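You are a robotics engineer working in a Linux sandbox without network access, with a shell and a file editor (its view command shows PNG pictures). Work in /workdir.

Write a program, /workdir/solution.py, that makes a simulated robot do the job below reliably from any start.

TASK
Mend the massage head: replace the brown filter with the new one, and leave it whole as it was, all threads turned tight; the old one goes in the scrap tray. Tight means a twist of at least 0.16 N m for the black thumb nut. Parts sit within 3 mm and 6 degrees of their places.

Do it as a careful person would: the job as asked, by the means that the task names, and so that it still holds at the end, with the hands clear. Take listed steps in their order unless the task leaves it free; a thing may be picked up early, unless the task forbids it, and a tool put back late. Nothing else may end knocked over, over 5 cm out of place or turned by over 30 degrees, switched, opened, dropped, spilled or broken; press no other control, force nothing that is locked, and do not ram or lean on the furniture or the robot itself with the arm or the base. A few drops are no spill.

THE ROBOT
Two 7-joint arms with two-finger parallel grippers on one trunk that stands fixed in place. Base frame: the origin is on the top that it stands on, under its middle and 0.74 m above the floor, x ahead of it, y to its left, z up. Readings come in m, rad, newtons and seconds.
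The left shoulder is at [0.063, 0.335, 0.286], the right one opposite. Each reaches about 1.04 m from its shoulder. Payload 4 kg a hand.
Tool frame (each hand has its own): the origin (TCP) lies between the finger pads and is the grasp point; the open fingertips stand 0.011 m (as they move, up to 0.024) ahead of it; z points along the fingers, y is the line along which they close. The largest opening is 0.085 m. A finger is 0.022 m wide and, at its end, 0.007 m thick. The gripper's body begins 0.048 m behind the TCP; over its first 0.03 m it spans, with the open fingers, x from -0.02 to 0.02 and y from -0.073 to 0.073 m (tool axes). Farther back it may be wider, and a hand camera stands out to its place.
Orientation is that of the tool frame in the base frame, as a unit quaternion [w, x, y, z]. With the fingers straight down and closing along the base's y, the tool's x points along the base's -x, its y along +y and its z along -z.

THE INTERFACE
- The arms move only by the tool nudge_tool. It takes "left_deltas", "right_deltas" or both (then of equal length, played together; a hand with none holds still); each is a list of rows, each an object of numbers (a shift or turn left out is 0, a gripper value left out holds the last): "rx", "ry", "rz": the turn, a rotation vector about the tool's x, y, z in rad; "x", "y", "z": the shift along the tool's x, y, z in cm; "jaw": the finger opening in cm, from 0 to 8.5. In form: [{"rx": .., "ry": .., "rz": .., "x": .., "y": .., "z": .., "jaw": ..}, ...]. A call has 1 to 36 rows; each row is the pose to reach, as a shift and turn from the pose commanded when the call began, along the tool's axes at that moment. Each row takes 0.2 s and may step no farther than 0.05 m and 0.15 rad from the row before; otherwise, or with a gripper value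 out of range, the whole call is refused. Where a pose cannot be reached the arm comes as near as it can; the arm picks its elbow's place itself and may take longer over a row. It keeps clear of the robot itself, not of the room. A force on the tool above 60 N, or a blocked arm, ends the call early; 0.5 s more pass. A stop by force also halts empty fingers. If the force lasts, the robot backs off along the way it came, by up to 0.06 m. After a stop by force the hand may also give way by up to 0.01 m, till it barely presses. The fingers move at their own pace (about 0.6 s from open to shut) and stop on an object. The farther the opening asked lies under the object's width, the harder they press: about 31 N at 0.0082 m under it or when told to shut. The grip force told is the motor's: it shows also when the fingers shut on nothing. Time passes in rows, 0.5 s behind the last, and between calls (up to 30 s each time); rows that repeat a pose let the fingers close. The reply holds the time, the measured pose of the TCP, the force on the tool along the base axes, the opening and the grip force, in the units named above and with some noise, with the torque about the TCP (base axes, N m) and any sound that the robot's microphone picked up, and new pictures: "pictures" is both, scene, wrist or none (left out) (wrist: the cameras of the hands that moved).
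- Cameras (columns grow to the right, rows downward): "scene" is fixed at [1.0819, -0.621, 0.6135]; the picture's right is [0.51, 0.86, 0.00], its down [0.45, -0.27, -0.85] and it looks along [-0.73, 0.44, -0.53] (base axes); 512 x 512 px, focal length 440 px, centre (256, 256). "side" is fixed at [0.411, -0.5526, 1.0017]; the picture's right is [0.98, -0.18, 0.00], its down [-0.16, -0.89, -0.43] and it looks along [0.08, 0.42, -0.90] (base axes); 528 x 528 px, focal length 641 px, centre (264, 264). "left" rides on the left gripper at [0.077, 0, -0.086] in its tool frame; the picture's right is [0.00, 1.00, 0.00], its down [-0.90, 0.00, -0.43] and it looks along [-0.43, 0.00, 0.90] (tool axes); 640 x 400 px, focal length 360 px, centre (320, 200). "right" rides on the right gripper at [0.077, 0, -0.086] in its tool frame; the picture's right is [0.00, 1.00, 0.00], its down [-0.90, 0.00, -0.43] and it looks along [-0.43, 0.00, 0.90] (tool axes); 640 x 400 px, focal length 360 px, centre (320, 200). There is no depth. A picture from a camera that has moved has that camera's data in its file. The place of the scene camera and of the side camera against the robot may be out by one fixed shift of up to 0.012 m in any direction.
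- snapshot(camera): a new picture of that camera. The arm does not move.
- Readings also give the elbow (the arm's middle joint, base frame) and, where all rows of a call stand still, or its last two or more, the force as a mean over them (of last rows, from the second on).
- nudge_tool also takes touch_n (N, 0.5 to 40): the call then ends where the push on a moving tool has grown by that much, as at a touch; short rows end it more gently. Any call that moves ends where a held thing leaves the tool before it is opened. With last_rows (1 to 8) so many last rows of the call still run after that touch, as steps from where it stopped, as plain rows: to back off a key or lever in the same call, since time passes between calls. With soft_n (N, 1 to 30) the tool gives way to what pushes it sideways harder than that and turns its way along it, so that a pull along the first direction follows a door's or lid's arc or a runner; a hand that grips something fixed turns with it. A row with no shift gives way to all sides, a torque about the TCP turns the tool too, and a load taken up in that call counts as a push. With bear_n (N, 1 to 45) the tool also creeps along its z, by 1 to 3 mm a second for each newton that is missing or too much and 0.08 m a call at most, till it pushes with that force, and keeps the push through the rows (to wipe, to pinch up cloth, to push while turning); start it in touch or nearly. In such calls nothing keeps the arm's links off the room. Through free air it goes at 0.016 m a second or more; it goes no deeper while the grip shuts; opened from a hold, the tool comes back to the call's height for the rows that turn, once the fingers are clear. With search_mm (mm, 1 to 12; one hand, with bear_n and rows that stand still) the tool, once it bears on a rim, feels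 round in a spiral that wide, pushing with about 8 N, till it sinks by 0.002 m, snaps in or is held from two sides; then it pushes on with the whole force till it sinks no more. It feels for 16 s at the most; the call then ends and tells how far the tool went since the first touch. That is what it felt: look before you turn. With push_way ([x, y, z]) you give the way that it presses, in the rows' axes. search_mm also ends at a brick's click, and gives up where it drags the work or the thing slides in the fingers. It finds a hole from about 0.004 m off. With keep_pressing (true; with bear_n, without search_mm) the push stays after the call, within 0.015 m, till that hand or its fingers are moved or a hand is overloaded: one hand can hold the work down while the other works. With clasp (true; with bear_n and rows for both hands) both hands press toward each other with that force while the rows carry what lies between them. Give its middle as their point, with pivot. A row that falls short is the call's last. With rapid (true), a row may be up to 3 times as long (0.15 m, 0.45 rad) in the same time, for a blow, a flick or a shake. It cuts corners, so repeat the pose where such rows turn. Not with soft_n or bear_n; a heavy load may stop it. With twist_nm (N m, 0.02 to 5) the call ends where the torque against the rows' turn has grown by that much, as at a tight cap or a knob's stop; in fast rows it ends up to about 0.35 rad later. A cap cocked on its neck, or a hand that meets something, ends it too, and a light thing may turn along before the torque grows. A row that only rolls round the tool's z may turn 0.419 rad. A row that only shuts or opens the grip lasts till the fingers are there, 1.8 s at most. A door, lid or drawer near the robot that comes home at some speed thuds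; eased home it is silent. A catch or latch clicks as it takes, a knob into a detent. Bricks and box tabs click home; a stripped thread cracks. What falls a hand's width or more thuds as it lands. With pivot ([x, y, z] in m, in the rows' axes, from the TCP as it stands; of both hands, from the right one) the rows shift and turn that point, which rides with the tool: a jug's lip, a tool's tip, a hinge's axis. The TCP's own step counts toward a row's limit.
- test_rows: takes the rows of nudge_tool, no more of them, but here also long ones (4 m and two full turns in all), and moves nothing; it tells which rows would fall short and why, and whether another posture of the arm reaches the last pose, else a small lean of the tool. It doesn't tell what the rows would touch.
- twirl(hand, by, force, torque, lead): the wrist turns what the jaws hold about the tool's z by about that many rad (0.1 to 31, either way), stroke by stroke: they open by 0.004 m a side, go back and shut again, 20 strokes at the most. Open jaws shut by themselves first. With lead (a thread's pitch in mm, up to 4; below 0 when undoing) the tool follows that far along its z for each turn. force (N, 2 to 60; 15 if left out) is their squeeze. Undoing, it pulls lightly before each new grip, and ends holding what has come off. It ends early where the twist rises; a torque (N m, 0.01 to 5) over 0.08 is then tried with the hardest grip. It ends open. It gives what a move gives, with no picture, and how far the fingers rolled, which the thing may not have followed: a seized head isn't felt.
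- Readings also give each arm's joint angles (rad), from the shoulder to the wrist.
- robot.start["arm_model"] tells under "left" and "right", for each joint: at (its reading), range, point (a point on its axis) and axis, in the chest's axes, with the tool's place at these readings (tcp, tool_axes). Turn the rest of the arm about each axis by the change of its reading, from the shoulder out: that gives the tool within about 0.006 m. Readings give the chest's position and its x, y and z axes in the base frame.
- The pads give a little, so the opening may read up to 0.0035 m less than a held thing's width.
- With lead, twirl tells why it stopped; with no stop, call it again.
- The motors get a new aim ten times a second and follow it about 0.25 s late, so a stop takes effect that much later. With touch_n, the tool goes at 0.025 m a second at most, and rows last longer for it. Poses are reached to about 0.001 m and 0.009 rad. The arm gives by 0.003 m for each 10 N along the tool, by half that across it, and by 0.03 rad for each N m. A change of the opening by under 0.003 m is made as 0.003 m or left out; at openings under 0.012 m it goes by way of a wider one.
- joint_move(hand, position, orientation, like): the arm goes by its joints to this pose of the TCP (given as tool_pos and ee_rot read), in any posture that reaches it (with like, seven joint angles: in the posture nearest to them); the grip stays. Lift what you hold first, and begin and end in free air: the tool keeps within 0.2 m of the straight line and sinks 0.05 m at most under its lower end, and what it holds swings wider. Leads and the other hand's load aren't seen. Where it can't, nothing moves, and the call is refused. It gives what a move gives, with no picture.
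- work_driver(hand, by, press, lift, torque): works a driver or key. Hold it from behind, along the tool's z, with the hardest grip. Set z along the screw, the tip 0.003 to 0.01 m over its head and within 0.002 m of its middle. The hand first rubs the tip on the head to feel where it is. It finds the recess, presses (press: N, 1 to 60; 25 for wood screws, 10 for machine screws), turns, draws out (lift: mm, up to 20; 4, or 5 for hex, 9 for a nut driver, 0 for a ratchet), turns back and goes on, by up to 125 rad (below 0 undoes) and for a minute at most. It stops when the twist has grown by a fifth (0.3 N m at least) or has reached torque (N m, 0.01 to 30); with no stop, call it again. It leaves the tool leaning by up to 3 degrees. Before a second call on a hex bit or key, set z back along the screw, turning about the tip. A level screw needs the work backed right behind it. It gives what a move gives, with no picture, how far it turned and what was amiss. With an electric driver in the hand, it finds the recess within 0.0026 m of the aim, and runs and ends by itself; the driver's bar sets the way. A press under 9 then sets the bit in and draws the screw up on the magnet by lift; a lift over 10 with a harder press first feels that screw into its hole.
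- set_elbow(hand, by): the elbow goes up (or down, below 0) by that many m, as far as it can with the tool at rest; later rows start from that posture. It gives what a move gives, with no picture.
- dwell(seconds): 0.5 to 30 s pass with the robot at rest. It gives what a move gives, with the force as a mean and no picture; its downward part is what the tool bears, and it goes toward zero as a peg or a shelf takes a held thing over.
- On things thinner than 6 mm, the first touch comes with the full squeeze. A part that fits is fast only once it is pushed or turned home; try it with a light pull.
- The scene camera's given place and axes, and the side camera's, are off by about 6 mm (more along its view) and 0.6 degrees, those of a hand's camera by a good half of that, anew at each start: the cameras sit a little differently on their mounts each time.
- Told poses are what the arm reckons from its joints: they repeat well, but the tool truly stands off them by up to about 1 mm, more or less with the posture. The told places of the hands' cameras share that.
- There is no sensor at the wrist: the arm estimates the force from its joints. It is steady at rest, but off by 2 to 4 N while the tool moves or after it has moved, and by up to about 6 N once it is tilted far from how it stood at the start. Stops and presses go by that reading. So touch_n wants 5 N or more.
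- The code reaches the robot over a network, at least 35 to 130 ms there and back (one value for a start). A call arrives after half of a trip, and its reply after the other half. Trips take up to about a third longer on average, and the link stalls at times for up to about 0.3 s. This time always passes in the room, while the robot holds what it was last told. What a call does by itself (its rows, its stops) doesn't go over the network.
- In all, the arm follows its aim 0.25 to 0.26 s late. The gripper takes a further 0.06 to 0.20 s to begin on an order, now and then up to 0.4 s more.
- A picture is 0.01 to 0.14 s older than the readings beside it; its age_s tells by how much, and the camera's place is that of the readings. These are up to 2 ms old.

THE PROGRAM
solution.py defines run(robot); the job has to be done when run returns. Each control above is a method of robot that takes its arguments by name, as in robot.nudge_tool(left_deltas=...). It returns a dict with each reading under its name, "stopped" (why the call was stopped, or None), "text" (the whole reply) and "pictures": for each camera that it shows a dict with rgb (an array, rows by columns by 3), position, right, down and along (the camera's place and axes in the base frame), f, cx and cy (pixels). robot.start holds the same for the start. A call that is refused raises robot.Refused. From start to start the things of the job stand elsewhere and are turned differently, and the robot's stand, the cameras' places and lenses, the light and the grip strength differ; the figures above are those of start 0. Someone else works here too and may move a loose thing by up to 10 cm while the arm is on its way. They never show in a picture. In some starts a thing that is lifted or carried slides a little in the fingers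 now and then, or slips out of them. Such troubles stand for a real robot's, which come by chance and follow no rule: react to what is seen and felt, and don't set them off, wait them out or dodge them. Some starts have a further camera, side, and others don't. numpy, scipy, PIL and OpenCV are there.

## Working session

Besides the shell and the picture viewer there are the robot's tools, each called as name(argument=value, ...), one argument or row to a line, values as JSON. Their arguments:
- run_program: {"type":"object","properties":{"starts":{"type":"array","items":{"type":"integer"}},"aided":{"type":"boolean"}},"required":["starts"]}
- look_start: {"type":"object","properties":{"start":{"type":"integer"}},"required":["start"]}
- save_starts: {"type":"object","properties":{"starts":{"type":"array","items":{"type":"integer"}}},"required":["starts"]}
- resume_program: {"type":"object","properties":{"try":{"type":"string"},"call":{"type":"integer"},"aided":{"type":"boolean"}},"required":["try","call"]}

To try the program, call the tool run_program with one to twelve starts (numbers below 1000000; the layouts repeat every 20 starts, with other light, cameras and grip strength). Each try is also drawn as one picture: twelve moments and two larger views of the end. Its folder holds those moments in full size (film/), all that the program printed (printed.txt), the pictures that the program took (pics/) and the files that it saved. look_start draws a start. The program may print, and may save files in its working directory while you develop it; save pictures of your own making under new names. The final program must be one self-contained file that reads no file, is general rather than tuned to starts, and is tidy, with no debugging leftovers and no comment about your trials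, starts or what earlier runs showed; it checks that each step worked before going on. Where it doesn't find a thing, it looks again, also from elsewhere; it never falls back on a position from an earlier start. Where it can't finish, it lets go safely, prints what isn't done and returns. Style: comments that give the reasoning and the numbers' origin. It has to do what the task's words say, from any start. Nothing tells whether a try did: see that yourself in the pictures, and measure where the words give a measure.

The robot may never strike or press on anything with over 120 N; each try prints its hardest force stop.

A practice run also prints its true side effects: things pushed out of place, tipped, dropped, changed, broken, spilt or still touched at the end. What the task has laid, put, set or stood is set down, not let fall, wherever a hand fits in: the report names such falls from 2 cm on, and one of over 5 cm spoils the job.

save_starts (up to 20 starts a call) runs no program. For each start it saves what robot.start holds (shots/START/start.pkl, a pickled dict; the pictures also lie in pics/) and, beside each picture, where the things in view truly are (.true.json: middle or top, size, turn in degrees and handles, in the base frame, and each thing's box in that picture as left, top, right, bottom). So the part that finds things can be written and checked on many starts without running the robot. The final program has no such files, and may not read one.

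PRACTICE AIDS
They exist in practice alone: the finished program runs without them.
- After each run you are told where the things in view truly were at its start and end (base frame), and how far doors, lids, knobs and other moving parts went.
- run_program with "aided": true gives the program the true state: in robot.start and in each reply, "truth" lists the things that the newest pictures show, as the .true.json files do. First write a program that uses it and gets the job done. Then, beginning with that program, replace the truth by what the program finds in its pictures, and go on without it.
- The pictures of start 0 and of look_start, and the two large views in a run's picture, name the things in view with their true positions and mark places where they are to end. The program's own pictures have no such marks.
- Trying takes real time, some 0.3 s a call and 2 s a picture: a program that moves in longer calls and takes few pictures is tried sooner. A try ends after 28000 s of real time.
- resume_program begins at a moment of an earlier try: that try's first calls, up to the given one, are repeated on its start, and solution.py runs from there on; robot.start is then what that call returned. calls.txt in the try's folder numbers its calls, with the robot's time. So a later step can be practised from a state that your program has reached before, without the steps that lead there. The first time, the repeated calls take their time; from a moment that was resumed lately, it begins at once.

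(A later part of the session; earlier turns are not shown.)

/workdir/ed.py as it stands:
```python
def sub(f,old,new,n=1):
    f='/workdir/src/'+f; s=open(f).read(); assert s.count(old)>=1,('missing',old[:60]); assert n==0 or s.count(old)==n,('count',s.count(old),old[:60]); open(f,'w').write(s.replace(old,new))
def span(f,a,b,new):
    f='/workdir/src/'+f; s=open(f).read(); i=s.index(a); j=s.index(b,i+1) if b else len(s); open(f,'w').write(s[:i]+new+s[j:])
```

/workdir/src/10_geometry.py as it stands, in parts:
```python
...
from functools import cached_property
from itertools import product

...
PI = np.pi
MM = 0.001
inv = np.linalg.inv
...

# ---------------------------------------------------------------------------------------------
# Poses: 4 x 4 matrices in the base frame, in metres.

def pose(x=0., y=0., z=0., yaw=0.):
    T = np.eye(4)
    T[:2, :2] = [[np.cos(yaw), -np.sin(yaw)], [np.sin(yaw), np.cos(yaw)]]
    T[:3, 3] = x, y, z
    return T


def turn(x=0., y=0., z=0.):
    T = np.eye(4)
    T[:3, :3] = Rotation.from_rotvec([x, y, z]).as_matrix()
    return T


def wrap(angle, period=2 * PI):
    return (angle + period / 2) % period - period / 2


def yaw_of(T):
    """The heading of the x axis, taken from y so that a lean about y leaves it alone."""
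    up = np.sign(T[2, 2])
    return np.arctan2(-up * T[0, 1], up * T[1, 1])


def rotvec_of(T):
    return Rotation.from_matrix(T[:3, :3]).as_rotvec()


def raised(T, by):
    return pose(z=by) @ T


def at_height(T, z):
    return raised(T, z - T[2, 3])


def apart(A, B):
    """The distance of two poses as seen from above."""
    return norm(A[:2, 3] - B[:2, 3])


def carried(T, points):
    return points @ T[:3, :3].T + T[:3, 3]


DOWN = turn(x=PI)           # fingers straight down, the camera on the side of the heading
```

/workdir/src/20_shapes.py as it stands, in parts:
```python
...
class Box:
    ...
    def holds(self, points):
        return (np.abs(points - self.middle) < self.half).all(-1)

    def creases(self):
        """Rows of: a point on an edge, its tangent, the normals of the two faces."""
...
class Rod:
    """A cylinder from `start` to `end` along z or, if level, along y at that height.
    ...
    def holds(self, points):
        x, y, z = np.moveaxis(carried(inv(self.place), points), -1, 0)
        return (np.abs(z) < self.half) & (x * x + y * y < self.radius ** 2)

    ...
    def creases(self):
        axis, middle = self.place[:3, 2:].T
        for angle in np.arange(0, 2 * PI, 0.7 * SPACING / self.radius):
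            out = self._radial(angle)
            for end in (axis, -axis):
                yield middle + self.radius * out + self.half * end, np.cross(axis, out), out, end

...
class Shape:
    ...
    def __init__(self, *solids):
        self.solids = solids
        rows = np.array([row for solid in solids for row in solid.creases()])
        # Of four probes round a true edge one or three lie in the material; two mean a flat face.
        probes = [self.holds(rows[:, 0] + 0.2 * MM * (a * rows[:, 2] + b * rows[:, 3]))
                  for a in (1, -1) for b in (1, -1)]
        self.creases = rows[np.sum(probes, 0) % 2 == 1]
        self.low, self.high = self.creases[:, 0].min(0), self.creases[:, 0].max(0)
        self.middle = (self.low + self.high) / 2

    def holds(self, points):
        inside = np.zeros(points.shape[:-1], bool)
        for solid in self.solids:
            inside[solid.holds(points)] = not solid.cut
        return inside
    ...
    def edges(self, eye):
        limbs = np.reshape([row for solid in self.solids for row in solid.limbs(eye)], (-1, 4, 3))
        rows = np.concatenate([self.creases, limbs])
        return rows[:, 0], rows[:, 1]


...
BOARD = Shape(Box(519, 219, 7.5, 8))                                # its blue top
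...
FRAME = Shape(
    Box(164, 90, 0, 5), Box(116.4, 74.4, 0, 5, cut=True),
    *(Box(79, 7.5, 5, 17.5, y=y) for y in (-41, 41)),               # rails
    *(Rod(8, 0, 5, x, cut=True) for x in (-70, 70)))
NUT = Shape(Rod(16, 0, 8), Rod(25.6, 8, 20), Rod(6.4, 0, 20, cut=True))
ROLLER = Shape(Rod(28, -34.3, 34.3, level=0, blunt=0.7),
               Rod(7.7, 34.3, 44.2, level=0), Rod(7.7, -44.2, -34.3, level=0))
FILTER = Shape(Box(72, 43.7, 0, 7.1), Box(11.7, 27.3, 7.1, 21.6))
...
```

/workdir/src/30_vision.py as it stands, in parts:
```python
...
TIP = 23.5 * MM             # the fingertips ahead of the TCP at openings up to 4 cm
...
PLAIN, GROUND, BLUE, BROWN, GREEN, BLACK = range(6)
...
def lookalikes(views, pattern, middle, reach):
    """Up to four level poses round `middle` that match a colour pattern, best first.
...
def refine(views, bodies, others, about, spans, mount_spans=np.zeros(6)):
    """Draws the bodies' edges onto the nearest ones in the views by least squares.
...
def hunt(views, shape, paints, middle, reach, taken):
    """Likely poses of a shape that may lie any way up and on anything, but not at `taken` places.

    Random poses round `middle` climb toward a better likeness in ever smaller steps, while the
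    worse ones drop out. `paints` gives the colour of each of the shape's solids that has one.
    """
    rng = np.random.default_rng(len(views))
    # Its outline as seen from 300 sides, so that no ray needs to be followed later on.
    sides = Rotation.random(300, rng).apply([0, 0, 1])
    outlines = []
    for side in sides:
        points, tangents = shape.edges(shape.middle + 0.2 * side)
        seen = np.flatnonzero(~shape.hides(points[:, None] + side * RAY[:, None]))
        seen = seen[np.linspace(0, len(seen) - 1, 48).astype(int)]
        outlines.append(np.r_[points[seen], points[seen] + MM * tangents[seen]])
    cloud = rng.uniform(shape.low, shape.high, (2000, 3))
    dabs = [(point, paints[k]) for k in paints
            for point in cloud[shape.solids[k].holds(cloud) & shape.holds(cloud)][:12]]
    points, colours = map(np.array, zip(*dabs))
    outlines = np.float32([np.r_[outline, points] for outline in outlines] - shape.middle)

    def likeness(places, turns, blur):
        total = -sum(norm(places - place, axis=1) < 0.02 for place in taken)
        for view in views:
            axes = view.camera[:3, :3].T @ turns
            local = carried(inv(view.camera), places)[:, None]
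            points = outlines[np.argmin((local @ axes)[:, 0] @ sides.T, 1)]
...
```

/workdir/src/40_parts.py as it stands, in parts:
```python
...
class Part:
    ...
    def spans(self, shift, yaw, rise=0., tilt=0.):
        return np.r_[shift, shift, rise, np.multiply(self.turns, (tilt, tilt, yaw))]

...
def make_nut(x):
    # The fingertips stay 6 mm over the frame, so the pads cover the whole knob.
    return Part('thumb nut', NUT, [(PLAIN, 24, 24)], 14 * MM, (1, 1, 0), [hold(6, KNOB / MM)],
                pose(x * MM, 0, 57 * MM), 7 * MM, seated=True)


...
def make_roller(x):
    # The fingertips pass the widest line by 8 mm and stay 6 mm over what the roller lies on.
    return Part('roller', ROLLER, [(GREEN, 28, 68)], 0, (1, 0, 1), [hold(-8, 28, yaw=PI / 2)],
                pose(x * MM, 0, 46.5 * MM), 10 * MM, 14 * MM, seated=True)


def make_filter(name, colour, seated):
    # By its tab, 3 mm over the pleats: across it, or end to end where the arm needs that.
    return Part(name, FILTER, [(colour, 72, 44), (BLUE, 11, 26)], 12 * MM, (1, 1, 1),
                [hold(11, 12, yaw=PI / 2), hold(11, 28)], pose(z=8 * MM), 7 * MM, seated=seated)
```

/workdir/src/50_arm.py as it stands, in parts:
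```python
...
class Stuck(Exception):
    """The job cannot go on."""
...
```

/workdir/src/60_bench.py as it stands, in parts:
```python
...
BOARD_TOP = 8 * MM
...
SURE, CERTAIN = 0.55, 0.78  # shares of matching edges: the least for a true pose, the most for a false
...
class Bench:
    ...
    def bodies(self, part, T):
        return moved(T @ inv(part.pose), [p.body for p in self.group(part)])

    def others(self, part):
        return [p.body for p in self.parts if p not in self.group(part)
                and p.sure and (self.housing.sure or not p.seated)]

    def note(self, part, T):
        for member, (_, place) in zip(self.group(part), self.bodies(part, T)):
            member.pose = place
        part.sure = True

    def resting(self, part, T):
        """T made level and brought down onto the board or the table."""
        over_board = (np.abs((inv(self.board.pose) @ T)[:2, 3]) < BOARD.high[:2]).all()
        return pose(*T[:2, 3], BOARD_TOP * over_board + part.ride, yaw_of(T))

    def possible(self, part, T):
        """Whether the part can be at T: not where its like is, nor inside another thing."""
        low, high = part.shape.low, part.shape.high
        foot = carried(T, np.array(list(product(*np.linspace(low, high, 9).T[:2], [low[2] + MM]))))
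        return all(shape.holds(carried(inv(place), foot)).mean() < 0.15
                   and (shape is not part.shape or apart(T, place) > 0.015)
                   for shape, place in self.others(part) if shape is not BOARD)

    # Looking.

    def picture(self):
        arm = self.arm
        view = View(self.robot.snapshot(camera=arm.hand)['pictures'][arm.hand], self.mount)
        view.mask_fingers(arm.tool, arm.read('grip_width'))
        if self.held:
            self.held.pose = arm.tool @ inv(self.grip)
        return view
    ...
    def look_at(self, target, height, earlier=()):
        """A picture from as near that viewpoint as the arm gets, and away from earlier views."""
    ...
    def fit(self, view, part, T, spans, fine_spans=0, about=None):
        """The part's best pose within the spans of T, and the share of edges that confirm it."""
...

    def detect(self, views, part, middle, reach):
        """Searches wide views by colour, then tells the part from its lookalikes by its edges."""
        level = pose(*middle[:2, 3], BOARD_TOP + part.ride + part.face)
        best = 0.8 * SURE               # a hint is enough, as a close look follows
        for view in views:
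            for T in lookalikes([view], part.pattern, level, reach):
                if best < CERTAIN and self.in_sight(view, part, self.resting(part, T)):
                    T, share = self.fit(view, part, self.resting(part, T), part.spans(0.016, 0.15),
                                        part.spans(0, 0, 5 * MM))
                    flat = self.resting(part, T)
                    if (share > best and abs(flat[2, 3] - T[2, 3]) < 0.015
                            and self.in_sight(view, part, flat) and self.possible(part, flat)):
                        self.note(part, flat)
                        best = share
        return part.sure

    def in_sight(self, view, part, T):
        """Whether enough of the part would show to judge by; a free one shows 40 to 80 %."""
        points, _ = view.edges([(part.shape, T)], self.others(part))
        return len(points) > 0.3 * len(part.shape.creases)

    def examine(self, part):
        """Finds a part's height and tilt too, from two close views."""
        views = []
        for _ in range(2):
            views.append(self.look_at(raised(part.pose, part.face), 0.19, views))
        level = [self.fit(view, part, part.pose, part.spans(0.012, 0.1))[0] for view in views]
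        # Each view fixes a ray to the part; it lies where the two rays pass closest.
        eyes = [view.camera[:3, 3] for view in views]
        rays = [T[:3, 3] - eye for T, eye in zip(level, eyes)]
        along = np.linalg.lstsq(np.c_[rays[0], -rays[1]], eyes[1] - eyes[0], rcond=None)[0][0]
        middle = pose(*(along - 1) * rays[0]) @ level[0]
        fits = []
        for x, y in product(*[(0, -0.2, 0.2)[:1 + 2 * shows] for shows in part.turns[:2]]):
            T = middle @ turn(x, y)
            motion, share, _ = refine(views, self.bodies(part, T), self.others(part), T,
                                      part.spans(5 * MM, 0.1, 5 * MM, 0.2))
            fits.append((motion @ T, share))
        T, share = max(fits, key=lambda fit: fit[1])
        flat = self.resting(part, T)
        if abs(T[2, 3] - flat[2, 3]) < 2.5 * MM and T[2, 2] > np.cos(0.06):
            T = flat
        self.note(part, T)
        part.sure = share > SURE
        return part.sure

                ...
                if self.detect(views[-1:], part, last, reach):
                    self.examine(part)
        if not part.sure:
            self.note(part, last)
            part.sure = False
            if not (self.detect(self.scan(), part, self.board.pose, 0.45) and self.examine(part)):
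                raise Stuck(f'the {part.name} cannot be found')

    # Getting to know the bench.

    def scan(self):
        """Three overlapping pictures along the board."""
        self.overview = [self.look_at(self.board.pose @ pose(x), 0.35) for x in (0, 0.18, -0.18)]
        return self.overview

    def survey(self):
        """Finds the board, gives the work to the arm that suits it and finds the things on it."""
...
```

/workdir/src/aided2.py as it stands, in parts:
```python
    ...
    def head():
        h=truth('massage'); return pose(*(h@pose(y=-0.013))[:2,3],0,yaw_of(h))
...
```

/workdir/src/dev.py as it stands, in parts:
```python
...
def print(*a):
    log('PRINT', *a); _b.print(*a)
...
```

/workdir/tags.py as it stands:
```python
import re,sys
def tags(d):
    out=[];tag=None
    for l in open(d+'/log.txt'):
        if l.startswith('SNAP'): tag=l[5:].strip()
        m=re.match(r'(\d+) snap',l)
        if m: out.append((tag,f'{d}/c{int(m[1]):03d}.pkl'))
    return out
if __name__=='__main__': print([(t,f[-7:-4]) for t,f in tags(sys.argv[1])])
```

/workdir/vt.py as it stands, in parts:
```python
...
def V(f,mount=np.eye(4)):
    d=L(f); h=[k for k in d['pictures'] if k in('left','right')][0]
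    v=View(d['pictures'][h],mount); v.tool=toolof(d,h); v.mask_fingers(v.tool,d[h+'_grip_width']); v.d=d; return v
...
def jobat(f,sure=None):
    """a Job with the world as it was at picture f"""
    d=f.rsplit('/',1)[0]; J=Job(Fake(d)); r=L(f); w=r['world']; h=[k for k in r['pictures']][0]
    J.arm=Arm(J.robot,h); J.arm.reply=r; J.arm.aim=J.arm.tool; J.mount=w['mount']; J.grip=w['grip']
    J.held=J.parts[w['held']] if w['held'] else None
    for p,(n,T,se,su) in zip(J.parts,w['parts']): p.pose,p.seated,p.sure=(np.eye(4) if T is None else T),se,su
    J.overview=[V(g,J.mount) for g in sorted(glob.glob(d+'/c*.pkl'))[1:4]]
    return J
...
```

```bash
cd /workdir && cat src/dev.py; cat vt.py; cat ed.py; cat rep.py; cat ll; ls; ls runs | tail -30; nproc
```

```text
# ---------------------------------------------------------------- development wrapper (not in the final file)
import pickle as _pk, builtins as _b, time as _time, traceback as _tb
_inner = run
_log = None
def log(*a):
    _b.print(*a, file=_log); _log.flush()
def print(*a):
    log('PRINT', *a); _b.print(*a)
_B=[]
def _world(): return _B and dict(mount=_B[0].mount,grip=_B[0].grip,held=_B[0].held and _B[0].parts.index(_B[0].held),parts=[(p.name,p.pose,p.seated,p.sure) for p in _B[0].parts])
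class _Spy:
    def __init__(s, r):
        s._r = r; s.start = r.start; s.Refused = r.Refused; s.n = 0; s.last = r.start; s.seen = set()
        if 'arm_model' not in s.start: s.start = dict(s.start, arm_model=_MODEL)
        _pk.dump(s.start, open('c000.pkl', 'wb'))
    def __getattr__(s, name):
        def call(**kw):
            try: r = getattr(s._r, name)(**kw)
            except s.Refused as e:
                log('REFUSED', name, e); raise
            s.n += 1
            h = kw.get('hand') or kw.get('camera') or ('left' if 'left_deltas' in kw else 'right')
            if h not in ('left', 'right'): h = 'right'
            if 'clock' in r: s.last = r
            if r.get('pictures'): _pk.dump({**s.last, **r, 'world': _world()}, open(f'c{s.n:03d}.pkl', 'wb'))
            ex = [l[:150] for l in r['text'].split('\n') if not l.startswith(('left_', 'right_', 'chest', 'clock', 'left joints', 'right joints', 'stops so'))]
            o = {k: (len(v) if isinstance(v, list) else v) for k, v in kw.items() if k not in('hand','camera','position','orientation','like')}
            if name=='snapshot': log(s.n,'snap',kw['camera'])
            elif h+'_tool_pos' in r:
                log(s.n, r['clock'], name[:5], *o.values(), 'p', r[h+'_tool_pos'], 'F', r[h+'_force'], 'Mz', r[h+'_moment'][2], 'w', r[h+'_grip_width'], r[h+'_grasp_force'], 'J', [round(v,2) for v in r[h+'_joint angles']], *ex)
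            else: log(s.n,name,*ex)
            for t in r.get('truth') or []:
                if 'centre' in t:
                    key = (t['name'], tuple(t['centre']), t.get('yaw'), t.get('tilt'))
                    if key not in s.seen: s.seen.add(key); log('      T', *key)
            return r
        return call
def run(robot):
    global _log
    _log = open('log.txt', 'w')
    np.set_printoptions(precision=4, suppress=True, linewidth=200)
    t=_time.process_time(); w=_time.time()
    try: _inner(_Spy(robot))
    except Exception:
        log(_tb.format_exc()); raise
    log('cpu',_time.process_time()-t,'wall',_time.time()-w)
def _P(T): return np.r_[T[:3,3]*1000,np.degrees([yaw_of(T),np.arccos(min(1,abs(T[2,2])))])].round(1)
def _hook():
    init=Bench.__init__
    def i(self,r): init(self,r); _B.append(self)
    Bench.__init__=i
    fit=Bench.fit
    def f(self,view,part,T,*a,**k):
        t=_time.process_time(); R,s=fit(self,view,part,T,*a,**k)
        log('   FIT',part.name,_P(R),round(s,2),'moved',_P(inv(T)@R),'cpu',round(_time.process_time()-t,2)); return R,s
    Bench.fit=f
    def wrapm(C,name):
        g=getattr(C,name)
        def f(self,*a,**k):
            log('>>',name,*[x.name for x in a if isinstance(x,Part)])
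            r=g(self,*a,**k)
            if name in('examine','detect'): log('<<',name,r,*[_P(x.pose) for x in a if isinstance(x,Part)])
            if name=='calibrate': log('<< mount',self.mount[:3,3]*1000,np.degrees(rotvec_of(self.mount)),_P(self.housing.pose))
            if name=='reserve': log('<< spot',_P(a[0].spot))
            if name in('twist_let_go','lower'): log('<<',name,r)
            if name=='carry': log('<< slid',self.slid)
            return r
        setattr(C,name,f)
    for n in('examine','detect','calibrate'): wrapm(Bench,n)
    if 'Job' in globals():
        for n in('take','park','seat','unscrew','tighten','scrap','reserve','twist_let_go','lower','carry'):
            if hasattr(Job,n): wrapm(Job,n)
if 'Bench' in globals(): _hook()
_MODEL = {'left': {'at': [0.54245, 0.66672, -0.58224, 0.81455, 0.35116, 1.73276, 2.18149], 'range': [[-3.05433, 3.05433], [-2.19911, 2.19911], [-3.05433, 3.05433], [0.03491, 2.53073], [-3.05433, 3.05433], [-2.04204, 2.04204], [-3.05433, 3.05433]], 'point': [[0.06, 0.33, -0.1283], [0.0628, 0.3346, 0.0], [0.1775, 0.2729, 0.1654], [0.2838, 0.2026, 0.3328], [0.3967, 0.031, 0.3691], [0.4565, -0.0547, 0.3864], [0.4564, -0.0552, 0.219]], 'axis': [[0.0, 0.0, -1.0], [0.5162, 0.8565, 0.0], [0.5297, -0.3193, 0.7858], [0.8013, 0.4923, -0.3401], [0.5659, -0.8081, 0.1635], [0.8192, 0.5735, -0.0008], [0.0006, -0.0023, -1.0]], 'slides': [False, False, False, False, False, False, False], 'tcp': [0.4565, -0.0555, 0.0769], 'tool_axes': [[-1.0, -0.0001, -0.0006], [-0.0001, 1.0, -0.0023], [0.0006, -0.0023, -1.0]]}, 'right': {'at': [-0.2604, 0.4393, 0.53093, 1.35752, -0.21974, 1.40359, -2.35567], 'range': [[-3.05433, 3.05433], [-2.19911, 2.19911], [-3.05433, 3.05433], [0.03491, 2.53073], [-3.05433, 3.05433], [-2.04204, 2.04204], [-3.05433,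 3.05433]], 'point': [[0.06, -0.33, -0.1283], [0.0586, -0.3352, 0.0], [0.1434, -0.3644, 0.1904], [0.2341, -0.3829, 0.3795], [0.3836, -0.5237, 0.3433], [0.4575, -0.5975, 0.3256], [0.4575, -0.5974, 0.1582]], 'axis': [[0.0, 0.0, 1.0], [0.2574, 0.9663, 0.0], [-0.4109, 0.1095, -0.9051], [0.6648, 0.7153, -0.2153], [-0.6966, 0.6977, 0.1669], [0.7076, 0.7066, -0.0005], [0.0007, -0.0001, 1.0]], 'slides': [False, False, False, False, False, False, False], 'tcp': [0.4574, -0.5974, 0.0161], 'tool_axes': [[-1.0, 0.0001, 0.0007], [0.0001, 1.0, 0.0001], [-0.0007, 0.0001, -1.0]]}}
"""dev: load the source modules, helpers for overlays"""
import glob,pickle,sys,time
from PIL import Image
for _f in sorted(glob.glob('/workdir/src/[1-9]0_*.py')): exec(compile(open(_f).read(),_f,'exec'))
from tags import tags
np.set_printoptions(precision=4,suppress=True,linewidth=200)
def L(f): return pickle.load(open(f,'rb'))
def toolof(d,h):
    T=pose(*d[h+'_tool_pos']); T[:3,:3]=Rotation.from_quat(np.roll(d[h+'_ee_rot'],-1)).as_matrix(); return T
def V(f,mount=np.eye(4)):
    d=L(f); h=[k for k in d['pictures'] if k in('left','right')][0]
    v=View(d['pictures'][h],mount); v.tool=toolof(d,h); v.mask_fingers(v.tool,d[h+'_grip_width']); v.d=d; return v
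def TR(d,name,near=None):
    c=[t for t in d['truth'] if name in t['name'] and 'centre' in t]
    if not c: return None
    t=min(c,key=lambda t:0 if near is None else norm(near[:3,3]-t['centre']))
    T=pose(t['centre'][0],t['centre'][1],t['centre'][2] if 'roller' in name else t['foot_top_z'][0],np.radians(t['yaw']))
    return T@pose(y=-0.013) if 'massage' in name else T
def overlay(v,bodies,others=(),k=2,crop=None,mask=True):
    im=(255*(v.rgb/255)**0.75)
    if mask: im[...,2]+=50*(v.clear<0.5)
    im=cv2.resize(im.clip(0,255).astype(np.uint8),None,fx=k,fy=k,interpolation=cv2.INTER_CUBIC)
    if bodies:
        p,n=v.edges(bodies,others)
        if len(p):
            uv=v.project(p); m=v.match(uv,n,2)
            for u,mm in zip(uv,m): cv2.circle(im,tuple(int(round(16*((c+.5)*k-.5))) for c in u),18,(0,255,0) if abs(mm)<1 else (255,0,0),-1,cv2.LINE_AA,4)
    if crop is not None:
        c=v.project(crop[0][:3,3]); r=crop[1]; x0=int(np.clip(c[0]-r,0,640-2*r)); y0=int(np.clip(c[1]-r,0,400-2*r)); im=im[y0*k:(y0+2*r)*k,x0*k:(x0+2*r)*k]
    return im
def grid(ims,cols,out='tmp/a.png'):
    w=max(i.shape[1] for i in ims);h=max(i.shape[0] for i in ims)
    W=Image.new('RGB',(w*cols,h*((len(ims)+cols-1)//cols)))
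    for k,i in enumerate(ims): W.paste(Image.fromarray(i),(k%cols*w,k//cols*h))
    W.save(out)
def whole(H,n=7):
    return [(HOUSING,H),(FILTER,H@pose(z=.008)),(ROLLER,H@pose(.024,0,.0465)),(ROLLER,H@pose(-.024,0,.0465)),(FRAME,H@pose(z=.052)),(NUT,H@pose(.07,0,.057)),(NUT,H@pose(-.07,0,.057))][:n]
def P(T): return np.r_[T[:3,3]*1000,np.degrees(rotvec_of(T))].round(2)
import json
def shot(s):
    st=L(f'shots/{s}/start.pkl'); th={}
    for f in glob.glob(f'shots/{s}/**/*.true.json',recursive=True):
        d=json.load(open(f)); d=d if isinstance(d,list) else d.get('things',d)
        for t in d:
            if 'centre' in t: th[t['name'],tuple(t['centre'])]=t
    st['truth']=list(th.values()); return st
def W(f):
    """view with the run's final mount"""
    last=sorted(glob.glob(f.rsplit('/',1)[0]+'/c*.pkl'))[-1]
    return V(f,L(last)['world']['mount'])
class Fake:
    Refused=KeyError
    def __init__(s,d): s.start=L(d+'/c000.pkl')
def jobat(f,sure=None):
    """a Job with the world as it was at picture f"""
    d=f.rsplit('/',1)[0]; J=Job(Fake(d)); r=L(f); w=r['world']; h=[k for k in r['pictures']][0]
    J.arm=Arm(J.robot,h); J.arm.reply=r; J.arm.aim=J.arm.tool; J.mount=w['mount']; J.grip=w['grip']
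    J.held=J.parts[w['held']] if w['held'] else None
    for p,(n,T,se,su) in zip(J.parts,w['parts']): p.pose,p.seated,p.sure=(np.eye(4) if T is None else T),se,su
    J.overview=[V(g,J.mount) for g in sorted(glob.glob(d+'/c*.pkl'))[1:4]]
    return J
def planpic(J):
    pts,c=plan(J.overview,pose(*J.board.pose[:2,3],.008),.4,.002)
    im=(c[...,BLUE,None]*[90,120,160]+c[...,BROWN,None]*[220,160,100]+c[...,PLAIN,None]*[200,200,200]).astype(np.uint8).copy()
    px=lambda p:np.int32((p[...,1::-1]-pts[0,0,1::-1])/.002)
    for p in J.parts:
        for T,col in((p.pose,(0,0,0)),(p.spot,(255,0,0))):
            if T is not None: cv2.polylines(im,[px(carried(T,p.shape.high*[[1,1,0],[1,-1,0],[-1,-1,0],[-1,1,0]]))],True,col)
    for q in J.arm.posts: cv2.circle(im,tuple(map(int,px(q))),25,(0,255,0))
    return im
def fits(run,name):
    """(picture file, share) of each logged fit of that part"""
    import re
    out=[];f=None
    for l in open(f'runs/{run}/log.txt'):
        m=re.match(r'(\d+) snap',l)
        if m: f=f'runs/{run}/c{int(m[1]):03d}.pkl'
        m=re.match(r'\s+FIT '+name+r' \[.*?\] ([\d.]+) moved',l)
        if m: out.append((f,float(m[1])))
    return out
def sub(f,old,new,n=1):
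    f='/workdir/src/'+f; s=open(f).read(); assert s.count(old)>=1,('missing',old[:60]); assert n==0 or s.count(old)==n,('count',s.count(old),old[:60]); open(f,'w').write(s.replace(old,new))
def span(f,a,b,new):
    f='/workdir/src/'+f; s=open(f).read(); i=s.index(a); j=s.index(b,i+1) if b else len(s); open(f,'w').write(s[:i]+new+s[j:])
"""dev: short report of a run from its log"""
import sys,re,os
for d in sys.argv[1:]:
    ls=open(d+'/log.txt').read().split('\n'); out=[];n=0;tw=[];step=''
    for l in ls:
        m=re.match(r'(\d+) ',l)
        if m: n=int(m[1])
        if l.startswith(('>> tighten','>> unscrew')): tw.append('|')
        if l.startswith('<< twist'): tw.append('%.2f'%float(l.split()[-1]))
        if l.startswith(('>> take',)): step=l[8:]
        if l.startswith('PRINT') and 'Done:' not in l: out.append(f'{n}:{l[6:90]}')
        if 'slid True' in l: out.append(f'{n}:slid {step}')
        if '<< lower False' in l: out.append(f'{n}:lowerFalse {step}')
        if re.match(r'\d+ [\d.]+ nudge 3 \d+ \d+ p',l): out.append(f'{n}:search {step}')
        if m and 'J [' in l:
            ex=l.split(']')[-1].strip() if l.rstrip().endswith(']') else l[l.index('J ['):].split(']',1)[1].strip()
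            if ex and 'by as much as was asked' not in ex and 'torque grew' not in ex: out.append(f'{n}:{ex[:110]}')
        if l.startswith(('REFUSED','Traceback')): out.append(f'{n}:{l[:150]}')
    print(os.path.basename(d),' '.join(tw)); [print('   ',o) for o in out]
#!/bin/sh
# log lines of calls a..b with forces
grep -v "^      T \|snap" $1/log.txt | awk -v a=$2 -v b=$3 '/^[0-9]+ /{n=$1} n>=a&&n<=b' | sed -E 's/ J \[[^]]*,([^],]*)\]/ j7\1/; s/ +/ /g; s/\[ /[/g; s/ \]/]/g; s/\. / /g; s/ cpu.*//; s/nudge //; s/,//g; s/the force on the tool changed by as much.*/touch/' | cut -c1-${4:-170}
ed.py
lg
lib0.py
ll
mont.py
pics
py
rect.py
rep.py
runs
shots
solution.py
src
start0
summ.py
tags.py
tmp
vt.py
004_start0
005_start0
006_start0
007_start0
008_start0
009_start0
009_start10
009_start2
009_start6
010_start0
010_start7
011_start0
011_start7
012_start20
012_start27
013_start20
014_start11
014_start4
015_start2
015_start4
016_start40
016_start45
017_start42
017_start44
017_start47
017_start58
018_start44
018_start47
018_start53
018_start58
2
```

```bash
cd /workdir && ls -t tmp/*.py | head -5; cat $(ls -t tmp/*.py | head -1); grep -n "snap\|>> calibrate\|<< mount" runs/018_start53/log.txt | head -14; ./ll runs/018_start47 0 2000 | grep -n -B8 -A12 "left the\|slipped\|leaves" | cut -c1-230 | head -60
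```

```text
tmp/t.py
tmp/e.py
tmp/x.py
tmp/c.py
tmp/t3.py
from vt import *
PA={'roller':{0:GREEN},'thumb nut':{1:BLACK},'frame':{0:PLAIN},'new filter':{0:PLAIN,1:BLUE},'brown filter':{0:BROWN,1:BLUE}}
def test(r,ns,names,off,last):
    J=jobat(f'runs/{r}/c{last:03d}.pkl'); views=[V(f'runs/{r}/c{n:03d}.pkl',J.mount) for n in ns]
    for nm in names:
        p=[q for q in J.parts if q.name==nm][0]; t=time.time()
        taken=[carried(T,s.middle) for s,T in J.others(p) if s is p.shape]
        c=list(hunt(views,p.shape,PA[nm],pose(*off)@p.pose,.08,taken)); t=time.time()-t
        err=lambda T:(round(1000*norm(carried(T,p.shape.middle)-carried(p.pose,p.shape.middle)),1),round(np.degrees(np.arccos(min(1,abs(T[:3,1]@p.pose[:3,1]) if nm=='roller' else T[:3,2]@p.pose[:3,2])))))
        res=[]
        for T in c[:4]:
            m,s,_=refine(views,[(p.shape,T)],J.others(p),T,p.spans(.003,.1,.003,.1)); res.append((*err(m@T),round(s,2)))
        print(r,nm,round(t,1),'near',sum(err(T)[0]<4 for T in c),err(c[0]),res)
if sys.argv[1]=='a':
    test('017_start42',(12,14,18),('roller','thumb nut','frame'),(.02,.02),20)
    test('017_start42',(148,150),('new filter',),(.02,.02),152)
else:
    test('018_start53',(12,16,18),('roller','thumb nut','frame'),(-.03,.02),20)
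    test('018_start47',(153,155),('new filter',),(.04,.02),157)
17:6 snap left
19:8 snap left
21:10 snap left
36:>> calibrate
38:12 snap left
41:14 snap left
44:16 snap left
47:18 snap left
49:<< mount [ 0.6658 -2.3411 -3.4891] [ 0.1629 -0.1175  0.5864] [392.8 132.4   8.   38.6   0. ]
78:20 snap left
153:47 snap left
165:52 snap left
169:54 snap left
225:81 snap left
415->> take new filter
416-255 537.5 3 p [0.3264 -0.2602 0.1349] F [0.3 1.5 -0.5] Mz -0.07 w 0.0234 0.1 j7 0.43
417- FIT new filter [325 -279.4 8 -2.9 0.] 0.96 moved [-0 0.4 0 0.1 0.]
418-257 538.8 3 p [0.327 -0.2591 0.1346] F [-0.3 1.2 -0.4] Mz -0.05 w 0.0234 0.1 j7 0.43
419-258 539.7 2 p [0.3254 -0.2705 0.074] F [-0.6 1.0 -0.1] Mz 0.02 w 0.0234 0.1 j7 0.42
420-259 541.9 8 6 p [0.325 -0.2753 0.0437] F [-0.3 0.5 -0.5] Mz 0.09 w 0.0234 0.0 j7 0.42
421-260 542.9 1 p [0.3251 -0.2752 0.0437] F [-0.4 0.6 -0.4] Mz 0.09 w 0.0119 41.6 j7 0.42
422-261 543.8 2 p [0.3251 -0.275 0.0497] F [0.0 -0.3 -1.2] Mz -0.31 w 0.0119 42.3 j7 0.42
423:262 545.1 3 p [0.3249 -0.2749 0.0645] F [-0.2 0.5 -1.8] Mz -0.17 w 0.0 33.5 j7 0.42 stopped in row 3 (left hand): the held thing left the tool; the commanded pose is now 
424:PRINT Trying again: stopped in row 3 (left hand): the held thing left the tool; the commanded pose is now the measured one.
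425-263 546.1 1 p [0.3249 -0.2749 0.0644] F [-0.3 0.6 -1.9] Mz -0.17 w 0.0119 0.1 j7 0.42
426-264 548.3 8 p [0.3248 -0.2748 0.1353] F [-1.3 -1.1 -0.7] Mz -0.1 w 0.0119 0.0 j7 0.42
427->> seat new filter
428->> take new filter
429-265 551.9 12 p [0.2791 -0.2972 0.214] F [0.3 0.4 -0.7] Mz -0.23 w 0.0851 0.0 j7 1.41
430->> detect new filter
431- FIT new filter [325.7 -278.9 6.3 176.7 0.] 0.87 moved [-1 -0.3 -1.7 1.7 0.]
432-<< detect True [325.7 -278.9 8 176.7 0.]
433->> examine new filter
434-267 553.8 5 p [0.323 -0.2796 0.1347] F [-0.4 1.6 0.1] Mz 0.04 w 0.0851 0.1 j7 1.45
435-269 557.3 14 p [0.3267 -0.2812 0.1352] F [-0.6 2.8 -0.6] Mz -0.14 w 0.0851 0.0 j7 -0.04
436- FIT new filter [325.3 -279 8 176.9 0.] 0.95 moved [0.4 0.2 0 0.3 0.]
```

```bash
cd /workdir && cat > tmp/t.py <<'E'
from vt import *
from itertools import islice
PA={'roller':{0:GREEN},'thumb nut':{1:BLACK},'frame':{0:PLAIN},'new filter':{0:PLAIN,1:BLUE},'brown filter':{0:BROWN,1:BLUE}}
MK={'roller':lambda:make_roller(0),'thumb nut':lambda:make_nut(0),'frame':make_frame,'new filter':lambda:make_filter('new filter',PLAIN,False),'brown filter':lambda:make_filter('brown filter',BROWN,False)}
def test(r,ns,names,mid,last):
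    J=jobat(f'runs/{r}/c{last:03d}.pkl'); views=[V(f'runs/{r}/c{n:03d}.pkl',J.mount) for n in ns]
    for nm in names:
        p=MK[nm](); p.seated=False; p.pose=getattr(J,mid).pose; t=time.time()
        taken=[carried(T,s.middle) for s,T in J.others(p) if s is p.shape]
        c=list(islice(hunt(views,p.shape,PA[nm],p.pose,.1,taken),4)); t=time.time()-t
        res=[]
        for T in c:
            m,s,_=refine(views,[(p.shape,T)],J.others(p),T,p.spans(.003,.1,.003,.1)); T=m@T
            ins=max(sh.holds(carried(inv(Q)@T,p.shape.middle+.8*(p.shape.creases[:,0]-p.shape.middle))).mean() for sh,Q in J.others(p))
            res.append((round(s,2),[round(len(v.edges([(p.shape,T)],J.others(p))[0])/len(p.shape.creases),2) for v in views],round(ins,2),round(carried(T,p.shape.creases[:,0])[:,2].min()*1000)))
        print(r,ns,nm,round(t,1),str(res).replace('np.float64',''))
if sys.argv[1]=='a':
    test('017_start42',(12,14,18),('roller','thumb nut','new filter','brown filter'),'housing',20)
    test('017_start42',(12,14),('roller','thumb nut','new filter','brown filter'),'housing',20)
    test('017_start42',(148,150),('roller','thumb nut','frame'),'new',152)
else:
    test('018_start53',(12,16,18),('roller','thumb nut','new filter','brown filter'),'housing',20)
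    test('018_start53',(16,18),('roller','thumb nut','new filter','brown filter'),'housing',20)
    test('018_start47',(153,155),('roller','thumb nut','frame'),'new',157)
E
./py tmp/t.py a > tmp/o1 2>&1 & ./py tmp/t.py b > tmp/o2 2>&1; wait; cat tmp/o1 tmp/o2
```

```text
017_start42 (12, 14, 18) roller 2.6 [((0.66), [0.2, 0.31, 0.24], (0.36), 17), ((0.37), [1.06, 0.94, 0.9], (0.5), 44), ((0.81), [0.32, 0.49, 0.0], (0.09), 15), ((0.68), [0.14, 0.37, 0.09], (0.08), 9)]
017_start42 (12, 14, 18) thumb nut 2.2 [((0.45), [0.59, 0.36, 0.49], (0.1), 63), ((0.38), [0.36, 0.46, 0.55], (0.18), 53), ((0.41), [0.53, 0.39, 0.44], (0.18), 60), ((0.43), [0.55, 0.39, 0.46], (0.12), 61)]
017_start42 (12, 14, 18) new filter 2.5 [((0.5), [0.33, 0.31, 0.25], (0.16), 28), ((0.4), [0.25, 0.25, 0.26], (0.28), 40), ((0.46), [0.39, 0.46, 0.34], (0.26), 44), ((0.49), [0.34, 0.31, 0.26], (0.17), 28)]
017_start42 (12, 14, 18) brown filter 2.5 [((0.55), [0.25, 0.37, 0.27], (0.27), 41), ((0.49), [0.34, 0.43, 0.23], (0.14), 22), ((0.54), [0.17, 0.25, 0.25], (0.26), 32), ((0.51), [0.35, 0.45, 0.32], (0.26), 44)]
017_start42 (12, 14) roller 1.8 [((0.35), [0.42, 0.51], (0.41), -5), ((0.34), [0.37, 0.39], (0.33), -7), ((0.39), [0.45, 0.48], (0.39), -4), ((0.41), [0.89, 0.45], (0.34), 32)]
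017_start42 (12, 14) thumb nut 1.7 [((0.54), [0.36, 0.4], (0.06), 49), ((0.54), [0.37, 0.42], (0.05), 50), ((0.56), [0.38, 0.42], (0.05), 50), ((0.49), [0.38, 0.43], (0.04), 51)]
017_start42 (12, 14) new filter 1.7 [((0.58), [0.27, 0.44], (0.26), 42), ((0.67), [0.21, 0.42], (0.27), 41), ((0.54), [0.28, 0.3], (0.26), 41), ((0.54), [0.34, 0.5], (0.25), 47)]
017_start42 (12, 14) brown filter 1.7 [((0.72), [0.21, 0.39], (0.29), 38), ((0.48), [0.32, 0.51], (0.05), 19), ((0.63), [0.39, 0.35], (0.15), 23), ((0.45), [0.49, 0.41], (0.29), 20)]
017_start42 (148, 150) roller 1.9 [((0.35), [0.45, 0.46], (0.35), -32), ((0.47), [0.66, 1.02], (0.28), 19), ((0.41), [0.67, 1.03], (0.33), 16), ((0.3), [0.35, 0.48], (0.41), -34)]
017_start42 (148, 150) thumb nut 1.6 [((0.79), [0.14, 0.11], (1.0), 7), ((0.65), [0.33, 0.29], (0.75), 14), ((0.21), [0.11, 0.06], (0.72), 2), ((0.6), [0.28, 0.33], (0.35), 16)]
017_start42 (148, 150) frame 2.6 [((0.15), [0.06, 0.1], (0.1), -29), ((0.18), [0.1, 0.38], (0.02), -21), ((0.39), [0.48, 0.38], (0.07), 19), ((0.2), [0.44, 0.12], (0.04), -78)]
018_start53 (12, 16, 18) roller 2.6 [((0.36), [0.93, 0.45, 1.03], (0.43), 34), ((0.36), [0.92, 0.46, 0.99], (0.5), 38), ((0.35), [0.94, 0.47, 0.87], (0.4), 34), ((0.36), [0.93, 0.46, 1.02], (0.5), 35)]
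018_start53 (12, 16, 18) thumb nut 2.2 [((0.56), [0.52, 0.54, 0.43], (0.0), 41), ((0.52), [0.53, 0.54, 0.48], (0.0), 40), ((0.57), [0.52, 0.56, 0.49], (0.0), 41), ((0.56), [0.51, 0.53, 0.29], (0.02), 40)]
018_start53 (12, 16, 18) new filter 2.4 [((0.62), [0.24, 0.34, 0.34], (0.29), 40), ((0.53), [0.48, 0.37, 0.39], (0.55), 39), ((0.48), [0.21, 0.24, 0.26], (0.27), 36), ((0.53), [0.22, 0.29, 0.28], (0.28), 40)]
018_start53 (12, 16, 18) brown filter 2.5 [((0.35), [0.22, 0.24, 0.22], (0.09), 14), ((0.56), [0.28, 0.37, 0.25], (0.29), 40), ((0.54), [0.3, 0.28, 0.28], (0.29), 40), ((0.57), [0.17, 0.28, 0.24], (0.28), 36)]
018_start53 (16, 18) roller 1.8 [((0.85), [0.36, 0.35], (0.08), 20), ((0.51), [0.98, 1.09], (0.5), 43), ((0.87), [0.36, 0.28], (0.15), 24), ((0.89), [0.37, 0.34], (0.15), 24)]
018_start53 (16, 18) thumb nut 1.7 [((0.54), [0.58, 0.6], (0.0), 77), ((0.52), [0.45, 0.63], (0.0), 76), ((0.62), [0.34, 0.5], (0.06), 34), ((0.51), [0.39, 0.21], (0.33), 19)]
018_start53 (16, 18) new filter 1.7 [((0.52), [0.28, 0.28], (0.29), 37), ((0.5), [0.33, 0.36], (0.26), 37), ((0.55), [0.41, 0.43], (0.27), 45), ((0.59), [0.34, 0.34], (0.29), 40)]
018_start53 (16, 18) brown filter 1.7 [((0.72), [0.16, 0.24], (0.14), -34), ((0.85), [0.14, 0.16], (0.14), -30), ((0.58), [0.14, 0.14], (0.21), -25), ((0.86), [0.1, 0.12], (0.1), -39)]
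018_start47 (153, 155) roller 1.9 [((0.3), [0.42, 0.4], (0.5), -42), ((0.4), [0.5, 0.34], (0.5), -40), ((0.42), [0.48, 0.28], (0.5), -43), ((0.31), [0.64, 0.38], (0.5), -37)]
018_start47 (153, 155) thumb nut 1.7 [((0.44), [0.34, 0.3], (0.44), 1), ((0.42), [0.37, 0.36], (0.65), 7), ((0.38), [0.16, 0.16], (0.59), 0), ((0.48), [0.51, 0.52], (0.32), 15)]
018_start47 (153, 155) frame 2.6 [((0.19), [0.27, 0.25], (0.07), -69), ((0.22), [0.3, 0.34], (0.03), -23), ((0.26), [0.41, 0.39], (0.07), -7), ((0.21), [0.17, 0.38], (0.06), -34)]
```

```bash
cd /workdir && cp -r src tmp/src_018 && cat > tmp/e.py <<'E'
from ed import *
sub('10_geometry.py','from itertools import product','from itertools import islice, product')
sub('10_geometry.py','''def apart(A, B):''','''def level(T):
    return pose(*T[:3, 3], yaw_of(T))


def apart(A, B):''')
sub('20_shapes.py','''        self.middle = (self.low + self.high) / 2
''','''        self.middle = (self.low + self.high) / 2
        # Points in the material, 1.5 mm inside its bounds so that mere contact is no overlap.
        cloud = self.middle + (self.high - self.low - 3 * MM) * np.random.default_rng(0).uniform(
            -0.5, 0.5, (2000, 3))
        self.bulk = cloud[self.holds(cloud)]
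''')
sub('30_vision.py','''    cloud = rng.uniform(shape.low, shape.high, (2000, 3))
    dabs = [(point, paints[k]) for k in paints
            for point in cloud[shape.solids[k].holds(cloud) & shape.holds(cloud)][:12]]
''','''    dabs = [(point, paint) for solid, paint in zip(shape.solids, paints)
            for point in shape.bulk[solid.holds(shape.bulk)][:12]]
''')
sub('30_vision.py','''`paints` gives the colour of each of the shape's solids that has one.''','''`paints` are the colours of the shape's first solids.''')
sub('20_shapes.py','Rod(16, 0, 8), Rod(25.6, 8, 20),','Rod(25.6, 8, 20), Rod(16, 0, 8),')
open('src/40_parts.py','w').write('''# ---------------------------------------------------------------------------------------------
# The things on the bench: how they look, where they sit and how they are gripped.

KNOB = 26 * MM              # a thumb nut across its flats
PAD = 11 * MM               # half a finger's width
LEANS = np.radians([0, 10, -10, 20, -20, 30, -30, 45, -45])


@dataclass(eq=False)
class Part:
    name: str
    shape: Shape
    pattern: list               # its colours from above, see `lookalikes`
    face: float                 # the height of that pattern over its origin
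    paints: tuple = ()          # its colours from any side, see `hunt`
    turns: tuple = (1, 1, 1)    # its axes about which a turn can be seen
    holds: tuple = ()           # (pose of the fingertips on it, its width there), best first
    leans: tuple = tuple(LEANS)
    seat: np.ndarray = None     # its place in the housing
    entry: float = 0.           # how far above that place it starts to be guided
    ride: float = 0.            # the height of its origin over what it lies on
    pose: np.ndarray = None
    spot: np.ndarray = None     # the place kept free for laying it aside
    seated: bool = False
    sure: bool = False          # whether `pose` is good to a few mm, or only where to search

    @property
    def body(self):
        return self.shape, self.pose

    @property
    def twins(self):
        """The turns about its upright axis that leave it as it is."""
        return [pose(yaw=yaw) for yaw in np.arange(0, 2 * PI, PI if self.turns[2] else PI / 6)]

    def spans(self, shift, yaw, rise=0., tilt=0.):
        return np.r_[shift, shift, rise, np.multiply(self.turns, (tilt, tilt, yaw))]

    def squared(self, T):
        """T turned about the axis of a round part, so that jaws along its x or y close level."""
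        x, y, z = T[2, :3]
        return T @ turn(0, np.arctan2(x, z) * (1 - self.turns[1]),
                        np.arctan2(y, x) * (1 - self.turns[2]))

    def grips(self, T):
        """Yields (drawback, tool pose on the part, width) for the part at T."""
        ground = carried(T, self.shape.creases[:, 0])[:, 2].min()
        for (place, width), twin, lean in product(self.holds, self.twins, self.leans):
            # A leaning finger ends in its lower corner, which has to stay off the ground.
            corner = PAD * (abs(np.sin(lean)) + abs(np.cos(lean)))
            pads = T @ raised(place @ twin, corner) @ DOWN @ turn(y=lean)
            lowest = ground + 3 * MM + PAD * (abs(pads[2, 0]) + abs(pads[2, 2]))
            yield (10 * abs(lean) + 4 * (width != self.holds[0][1]),
                   inv(T) @ at_height(pads, max(pads[2, 3], lowest)) @ pose(z=PAD - TIP), width)


def hold(height, width, y=0., yaw=0.):
    return pose(0, y * MM, height * MM, yaw), width * MM


def make_nut(x):
    # The fingertips stay 6 mm over the frame, so the pads cover the whole knob. The steepest
    # leans take a nut that has landed on its head.
    return Part('thumb nut', NUT, [(PLAIN, 24, 24)], 14 * MM, (BLACK,), turns=(1, 1, 0),
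                holds=(hold(6, KNOB / MM),), leans=(*LEANS, 0.75 * PI, -0.75 * PI),
                seat=pose(x * MM, 0, 57 * MM), entry=7 * MM, seated=True)


def make_frame():
    return Part('frame', FRAME, [(PLAIN, 164, 90), (GROUND, 116, 70)], 5 * MM, (PLAIN,),
                holds=(hold(6, 8, y=41), hold(6, 8, y=-41)),
                seat=pose(z=52 * MM), entry=18 * MM, seated=True)


def make_roller(x):
    # The fingertips pass the widest line by 8 mm and stay 6 mm over what the roller lies on.
    return Part('roller', ROLLER, [(GREEN, 28, 68)], 0, (GREEN,), turns=(1, 0, 1),
                holds=(hold(-8, 28, yaw=PI / 2),), ride=14 * MM,
                seat=pose(x * MM, 0, 46.5 * MM), entry=10 * MM, seated=True)


def make_filter(name, colour, seated):
    # By its tab, 3 mm over the pleats: across it, or end to end where the arm needs that.
    return Part(name, FILTER, [(colour, 72, 44), (BLUE, 11, 26)], 12 * MM, (colour, BLUE),
                holds=(hold(11, 12, yaw=PI / 2), hold(11, 28)),
                seat=pose(z=8 * MM), entry=7 * MM, seated=seated)


''')
span('60_bench.py','    def possible(','    # Looking.','''    def possible(self, part, T):
        """Whether the part can be at T: not where its like is, in another thing or in the table."""
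        bulk = carried(T, part.shape.bulk)
        return (bulk[:, 2] > -2 * MM).all() and all(
            shape.holds(carried(inv(place), bulk)).sum() <= 0.03 * len(bulk)
            and (shape is not part.shape or apart(T, place) > 0.015)
            for shape, place in self.others(part) if shape is not BOARD)

''')
span('60_bench.py','    def examine(','    # Getting to know','''    def recognise(self, views, part, middle, reach):
        """The best (share of edges, pose) in close views for a part that may lie in any way."""
        others, best = self.others(part), (0, middle)
        guesses = [self.fit(view, part, middle, part.spans(0.012, 0.1))[0] for view in views]
        if part.paints:
            taken = [carried(T, shape.middle) for shape, T in others if shape is part.shape]
            guesses += islice((T for T in hunt(views, part.shape, part.paints, middle, reach, taken)
                               if self.possible(part, T)), 4)
        for T in guesses:
            motion, share, _ = refine(views, self.bodies(part, T), others, T,
                                      part.spans(4 * MM, 0.1, 4 * MM, 0.1))
            T = part.squared(motion @ T)
            if (share > best[0] and self.possible(part, T)
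                    and sum(self.in_sight(view, part, T) for view in views) > 1):
                best = share, T
        return best

    def examine(self, part, middle, reach):
        """Looks for the part round `middle` from two sides, or from more while in doubt."""
        views, share = [self.look_at(middle, 0.19)], 0
        while share < CERTAIN and len(views) < 3 + (share > SURE):
            views.append(self.look_at(middle, 0.19, views))
            share, T = self.recognise(views, part, middle, reach)
            middle = T if share > SURE else middle
        flat = self.resting(part, T)
        if share > (SURE + CERTAIN) / 2:
            lies_flat = abs(T[2, 3] - flat[2, 3]) < 2.5 * MM and T[2, 2] > np.cos(0.06)
            self.note(part, flat if lies_flat else T)
        return part.sure

    def find(self, part):
        """Makes sure of a part's pose, searching from more and more places if need be."""
        if part.sure:
            return
        last, views = self.resting(part, part.pose), []
        for height, reach in ((0.3, 0.16), (0.3, 0.25), (0.4, 0.4), (0.4, 0.5)):
            views.append(self.look_at(last, height, views))
            T = self.detect(views[-1:], part, last, reach)
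            if T is not None and self.examine(part, T, 0.02):
                return
            # Not flat on the bench close by: it may have tumbled, or lie on or in something.
            if len(views) == 1 and self.examine(part, raised(last, 0.03), 0.1):
                return
        T = self.detect(self.scan(), part, self.board.pose, 0.45)
        patches = lookalikes(views, part.pattern, raised(last, part.face), 0.4)
        for T in [self.resting(part, T) for T in (T, *patches) if T is not None]:
            if self.possible(part, T) and self.examine(part, T, 0.04):
                return
        raise Stuck(f'the {part.name} cannot be found')

''')
span('60_bench.py','    def detect(','    def in_sight','''    def detect(self, views, part, middle, reach):
        """Where wide views show the part lying flat, if they do: by its colours, then its edges."""
        top = pose(*middle[:2, 3], BOARD_TOP + part.ride + part.face)
        found, best = None, 0.8 * SURE  # a hint is enough, as a close look follows
        for view in views:
            for T in lookalikes([view], part.pattern, top, reach):
                if best < CERTAIN and self.in_sight(view, part, self.resting(part, T)):
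                    T, share = self.fit(view, part, self.resting(part, T), part.spans(0.016, 0.15),
                                        part.spans(0, 0, 5 * MM))
                    flat = self.resting(part, T)
                    if (share > best and abs(flat[2, 3] - T[2, 3]) < 0.015
                            and self.in_sight(view, part, flat) and self.possible(part, flat)):
                        found, best = flat, share
        return found

''')
E
./py tmp/e.py; for n in "scrap tray" "massage head" "thumb nut" roller frame "new filter" "brown filter"; do echo $n $(cat runs/01[678]*/log.txt | grep "FIT $n" | sed -E 's/.*\] ([0-9.]+) moved.*/\1/' | awk '{h[int($1*20)]++} END{for(i=6;i<=20;i++) printf "%.2f:%d ", i/20,h[i]}'); done
```

```text
scrap tray 0.30:4 0.35:2 0.40:1 0.45:3 0.50:3 0.55:3 0.60:5 0.65:1 0.70:12 0.75:7 0.80:6 0.85:5 0.90:3 0.95:0 1.00:0
massage head 0.30:1 0.35:2 0.40:0 0.45:0 0.50:0 0.55:3 0.60:5 0.65:15 0.70:54 0.75:44 0.80:67 0.85:33 0.90:3 0.95:0 1.00:0
thumb nut 0.30:0 0.35:0 0.40:0 0.45:0 0.50:0 0.55:0 0.60:0 0.65:0 0.70:0 0.75:2 0.80:7 0.85:12 0.90:30 0.95:31 1.00:4
roller 0.30:0 0.35:0 0.40:0 0.45:3 0.50:2 0.55:2 0.60:13 0.65:25 0.70:40 0.75:46 0.80:20 0.85:4 0.90:0 0.95:0 1.00:0
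frame 0.30:0 0.35:0 0.40:0 0.45:0 0.50:0 0.55:0 0.60:0 0.65:0 0.70:0 0.75:3 0.80:3 0.85:6 0.90:14 0.95:11 1.00:0
new filter 0.30:5 0.35:1 0.40:1 0.45:2 0.50:0 0.55:5 0.60:4 0.65:1 0.70:7 0.75:15 0.80:23 0.85:34 0.90:45 0.95:79 1.00:0
brown filter 0.30:0 0.35:0 0.40:0 0.45:0 0.50:0 0.55:0 0.60:0 0.65:0 0.70:1 0.75:3 0.80:4 0.85:4 0.90:6 0.95:3 1.00:0
```

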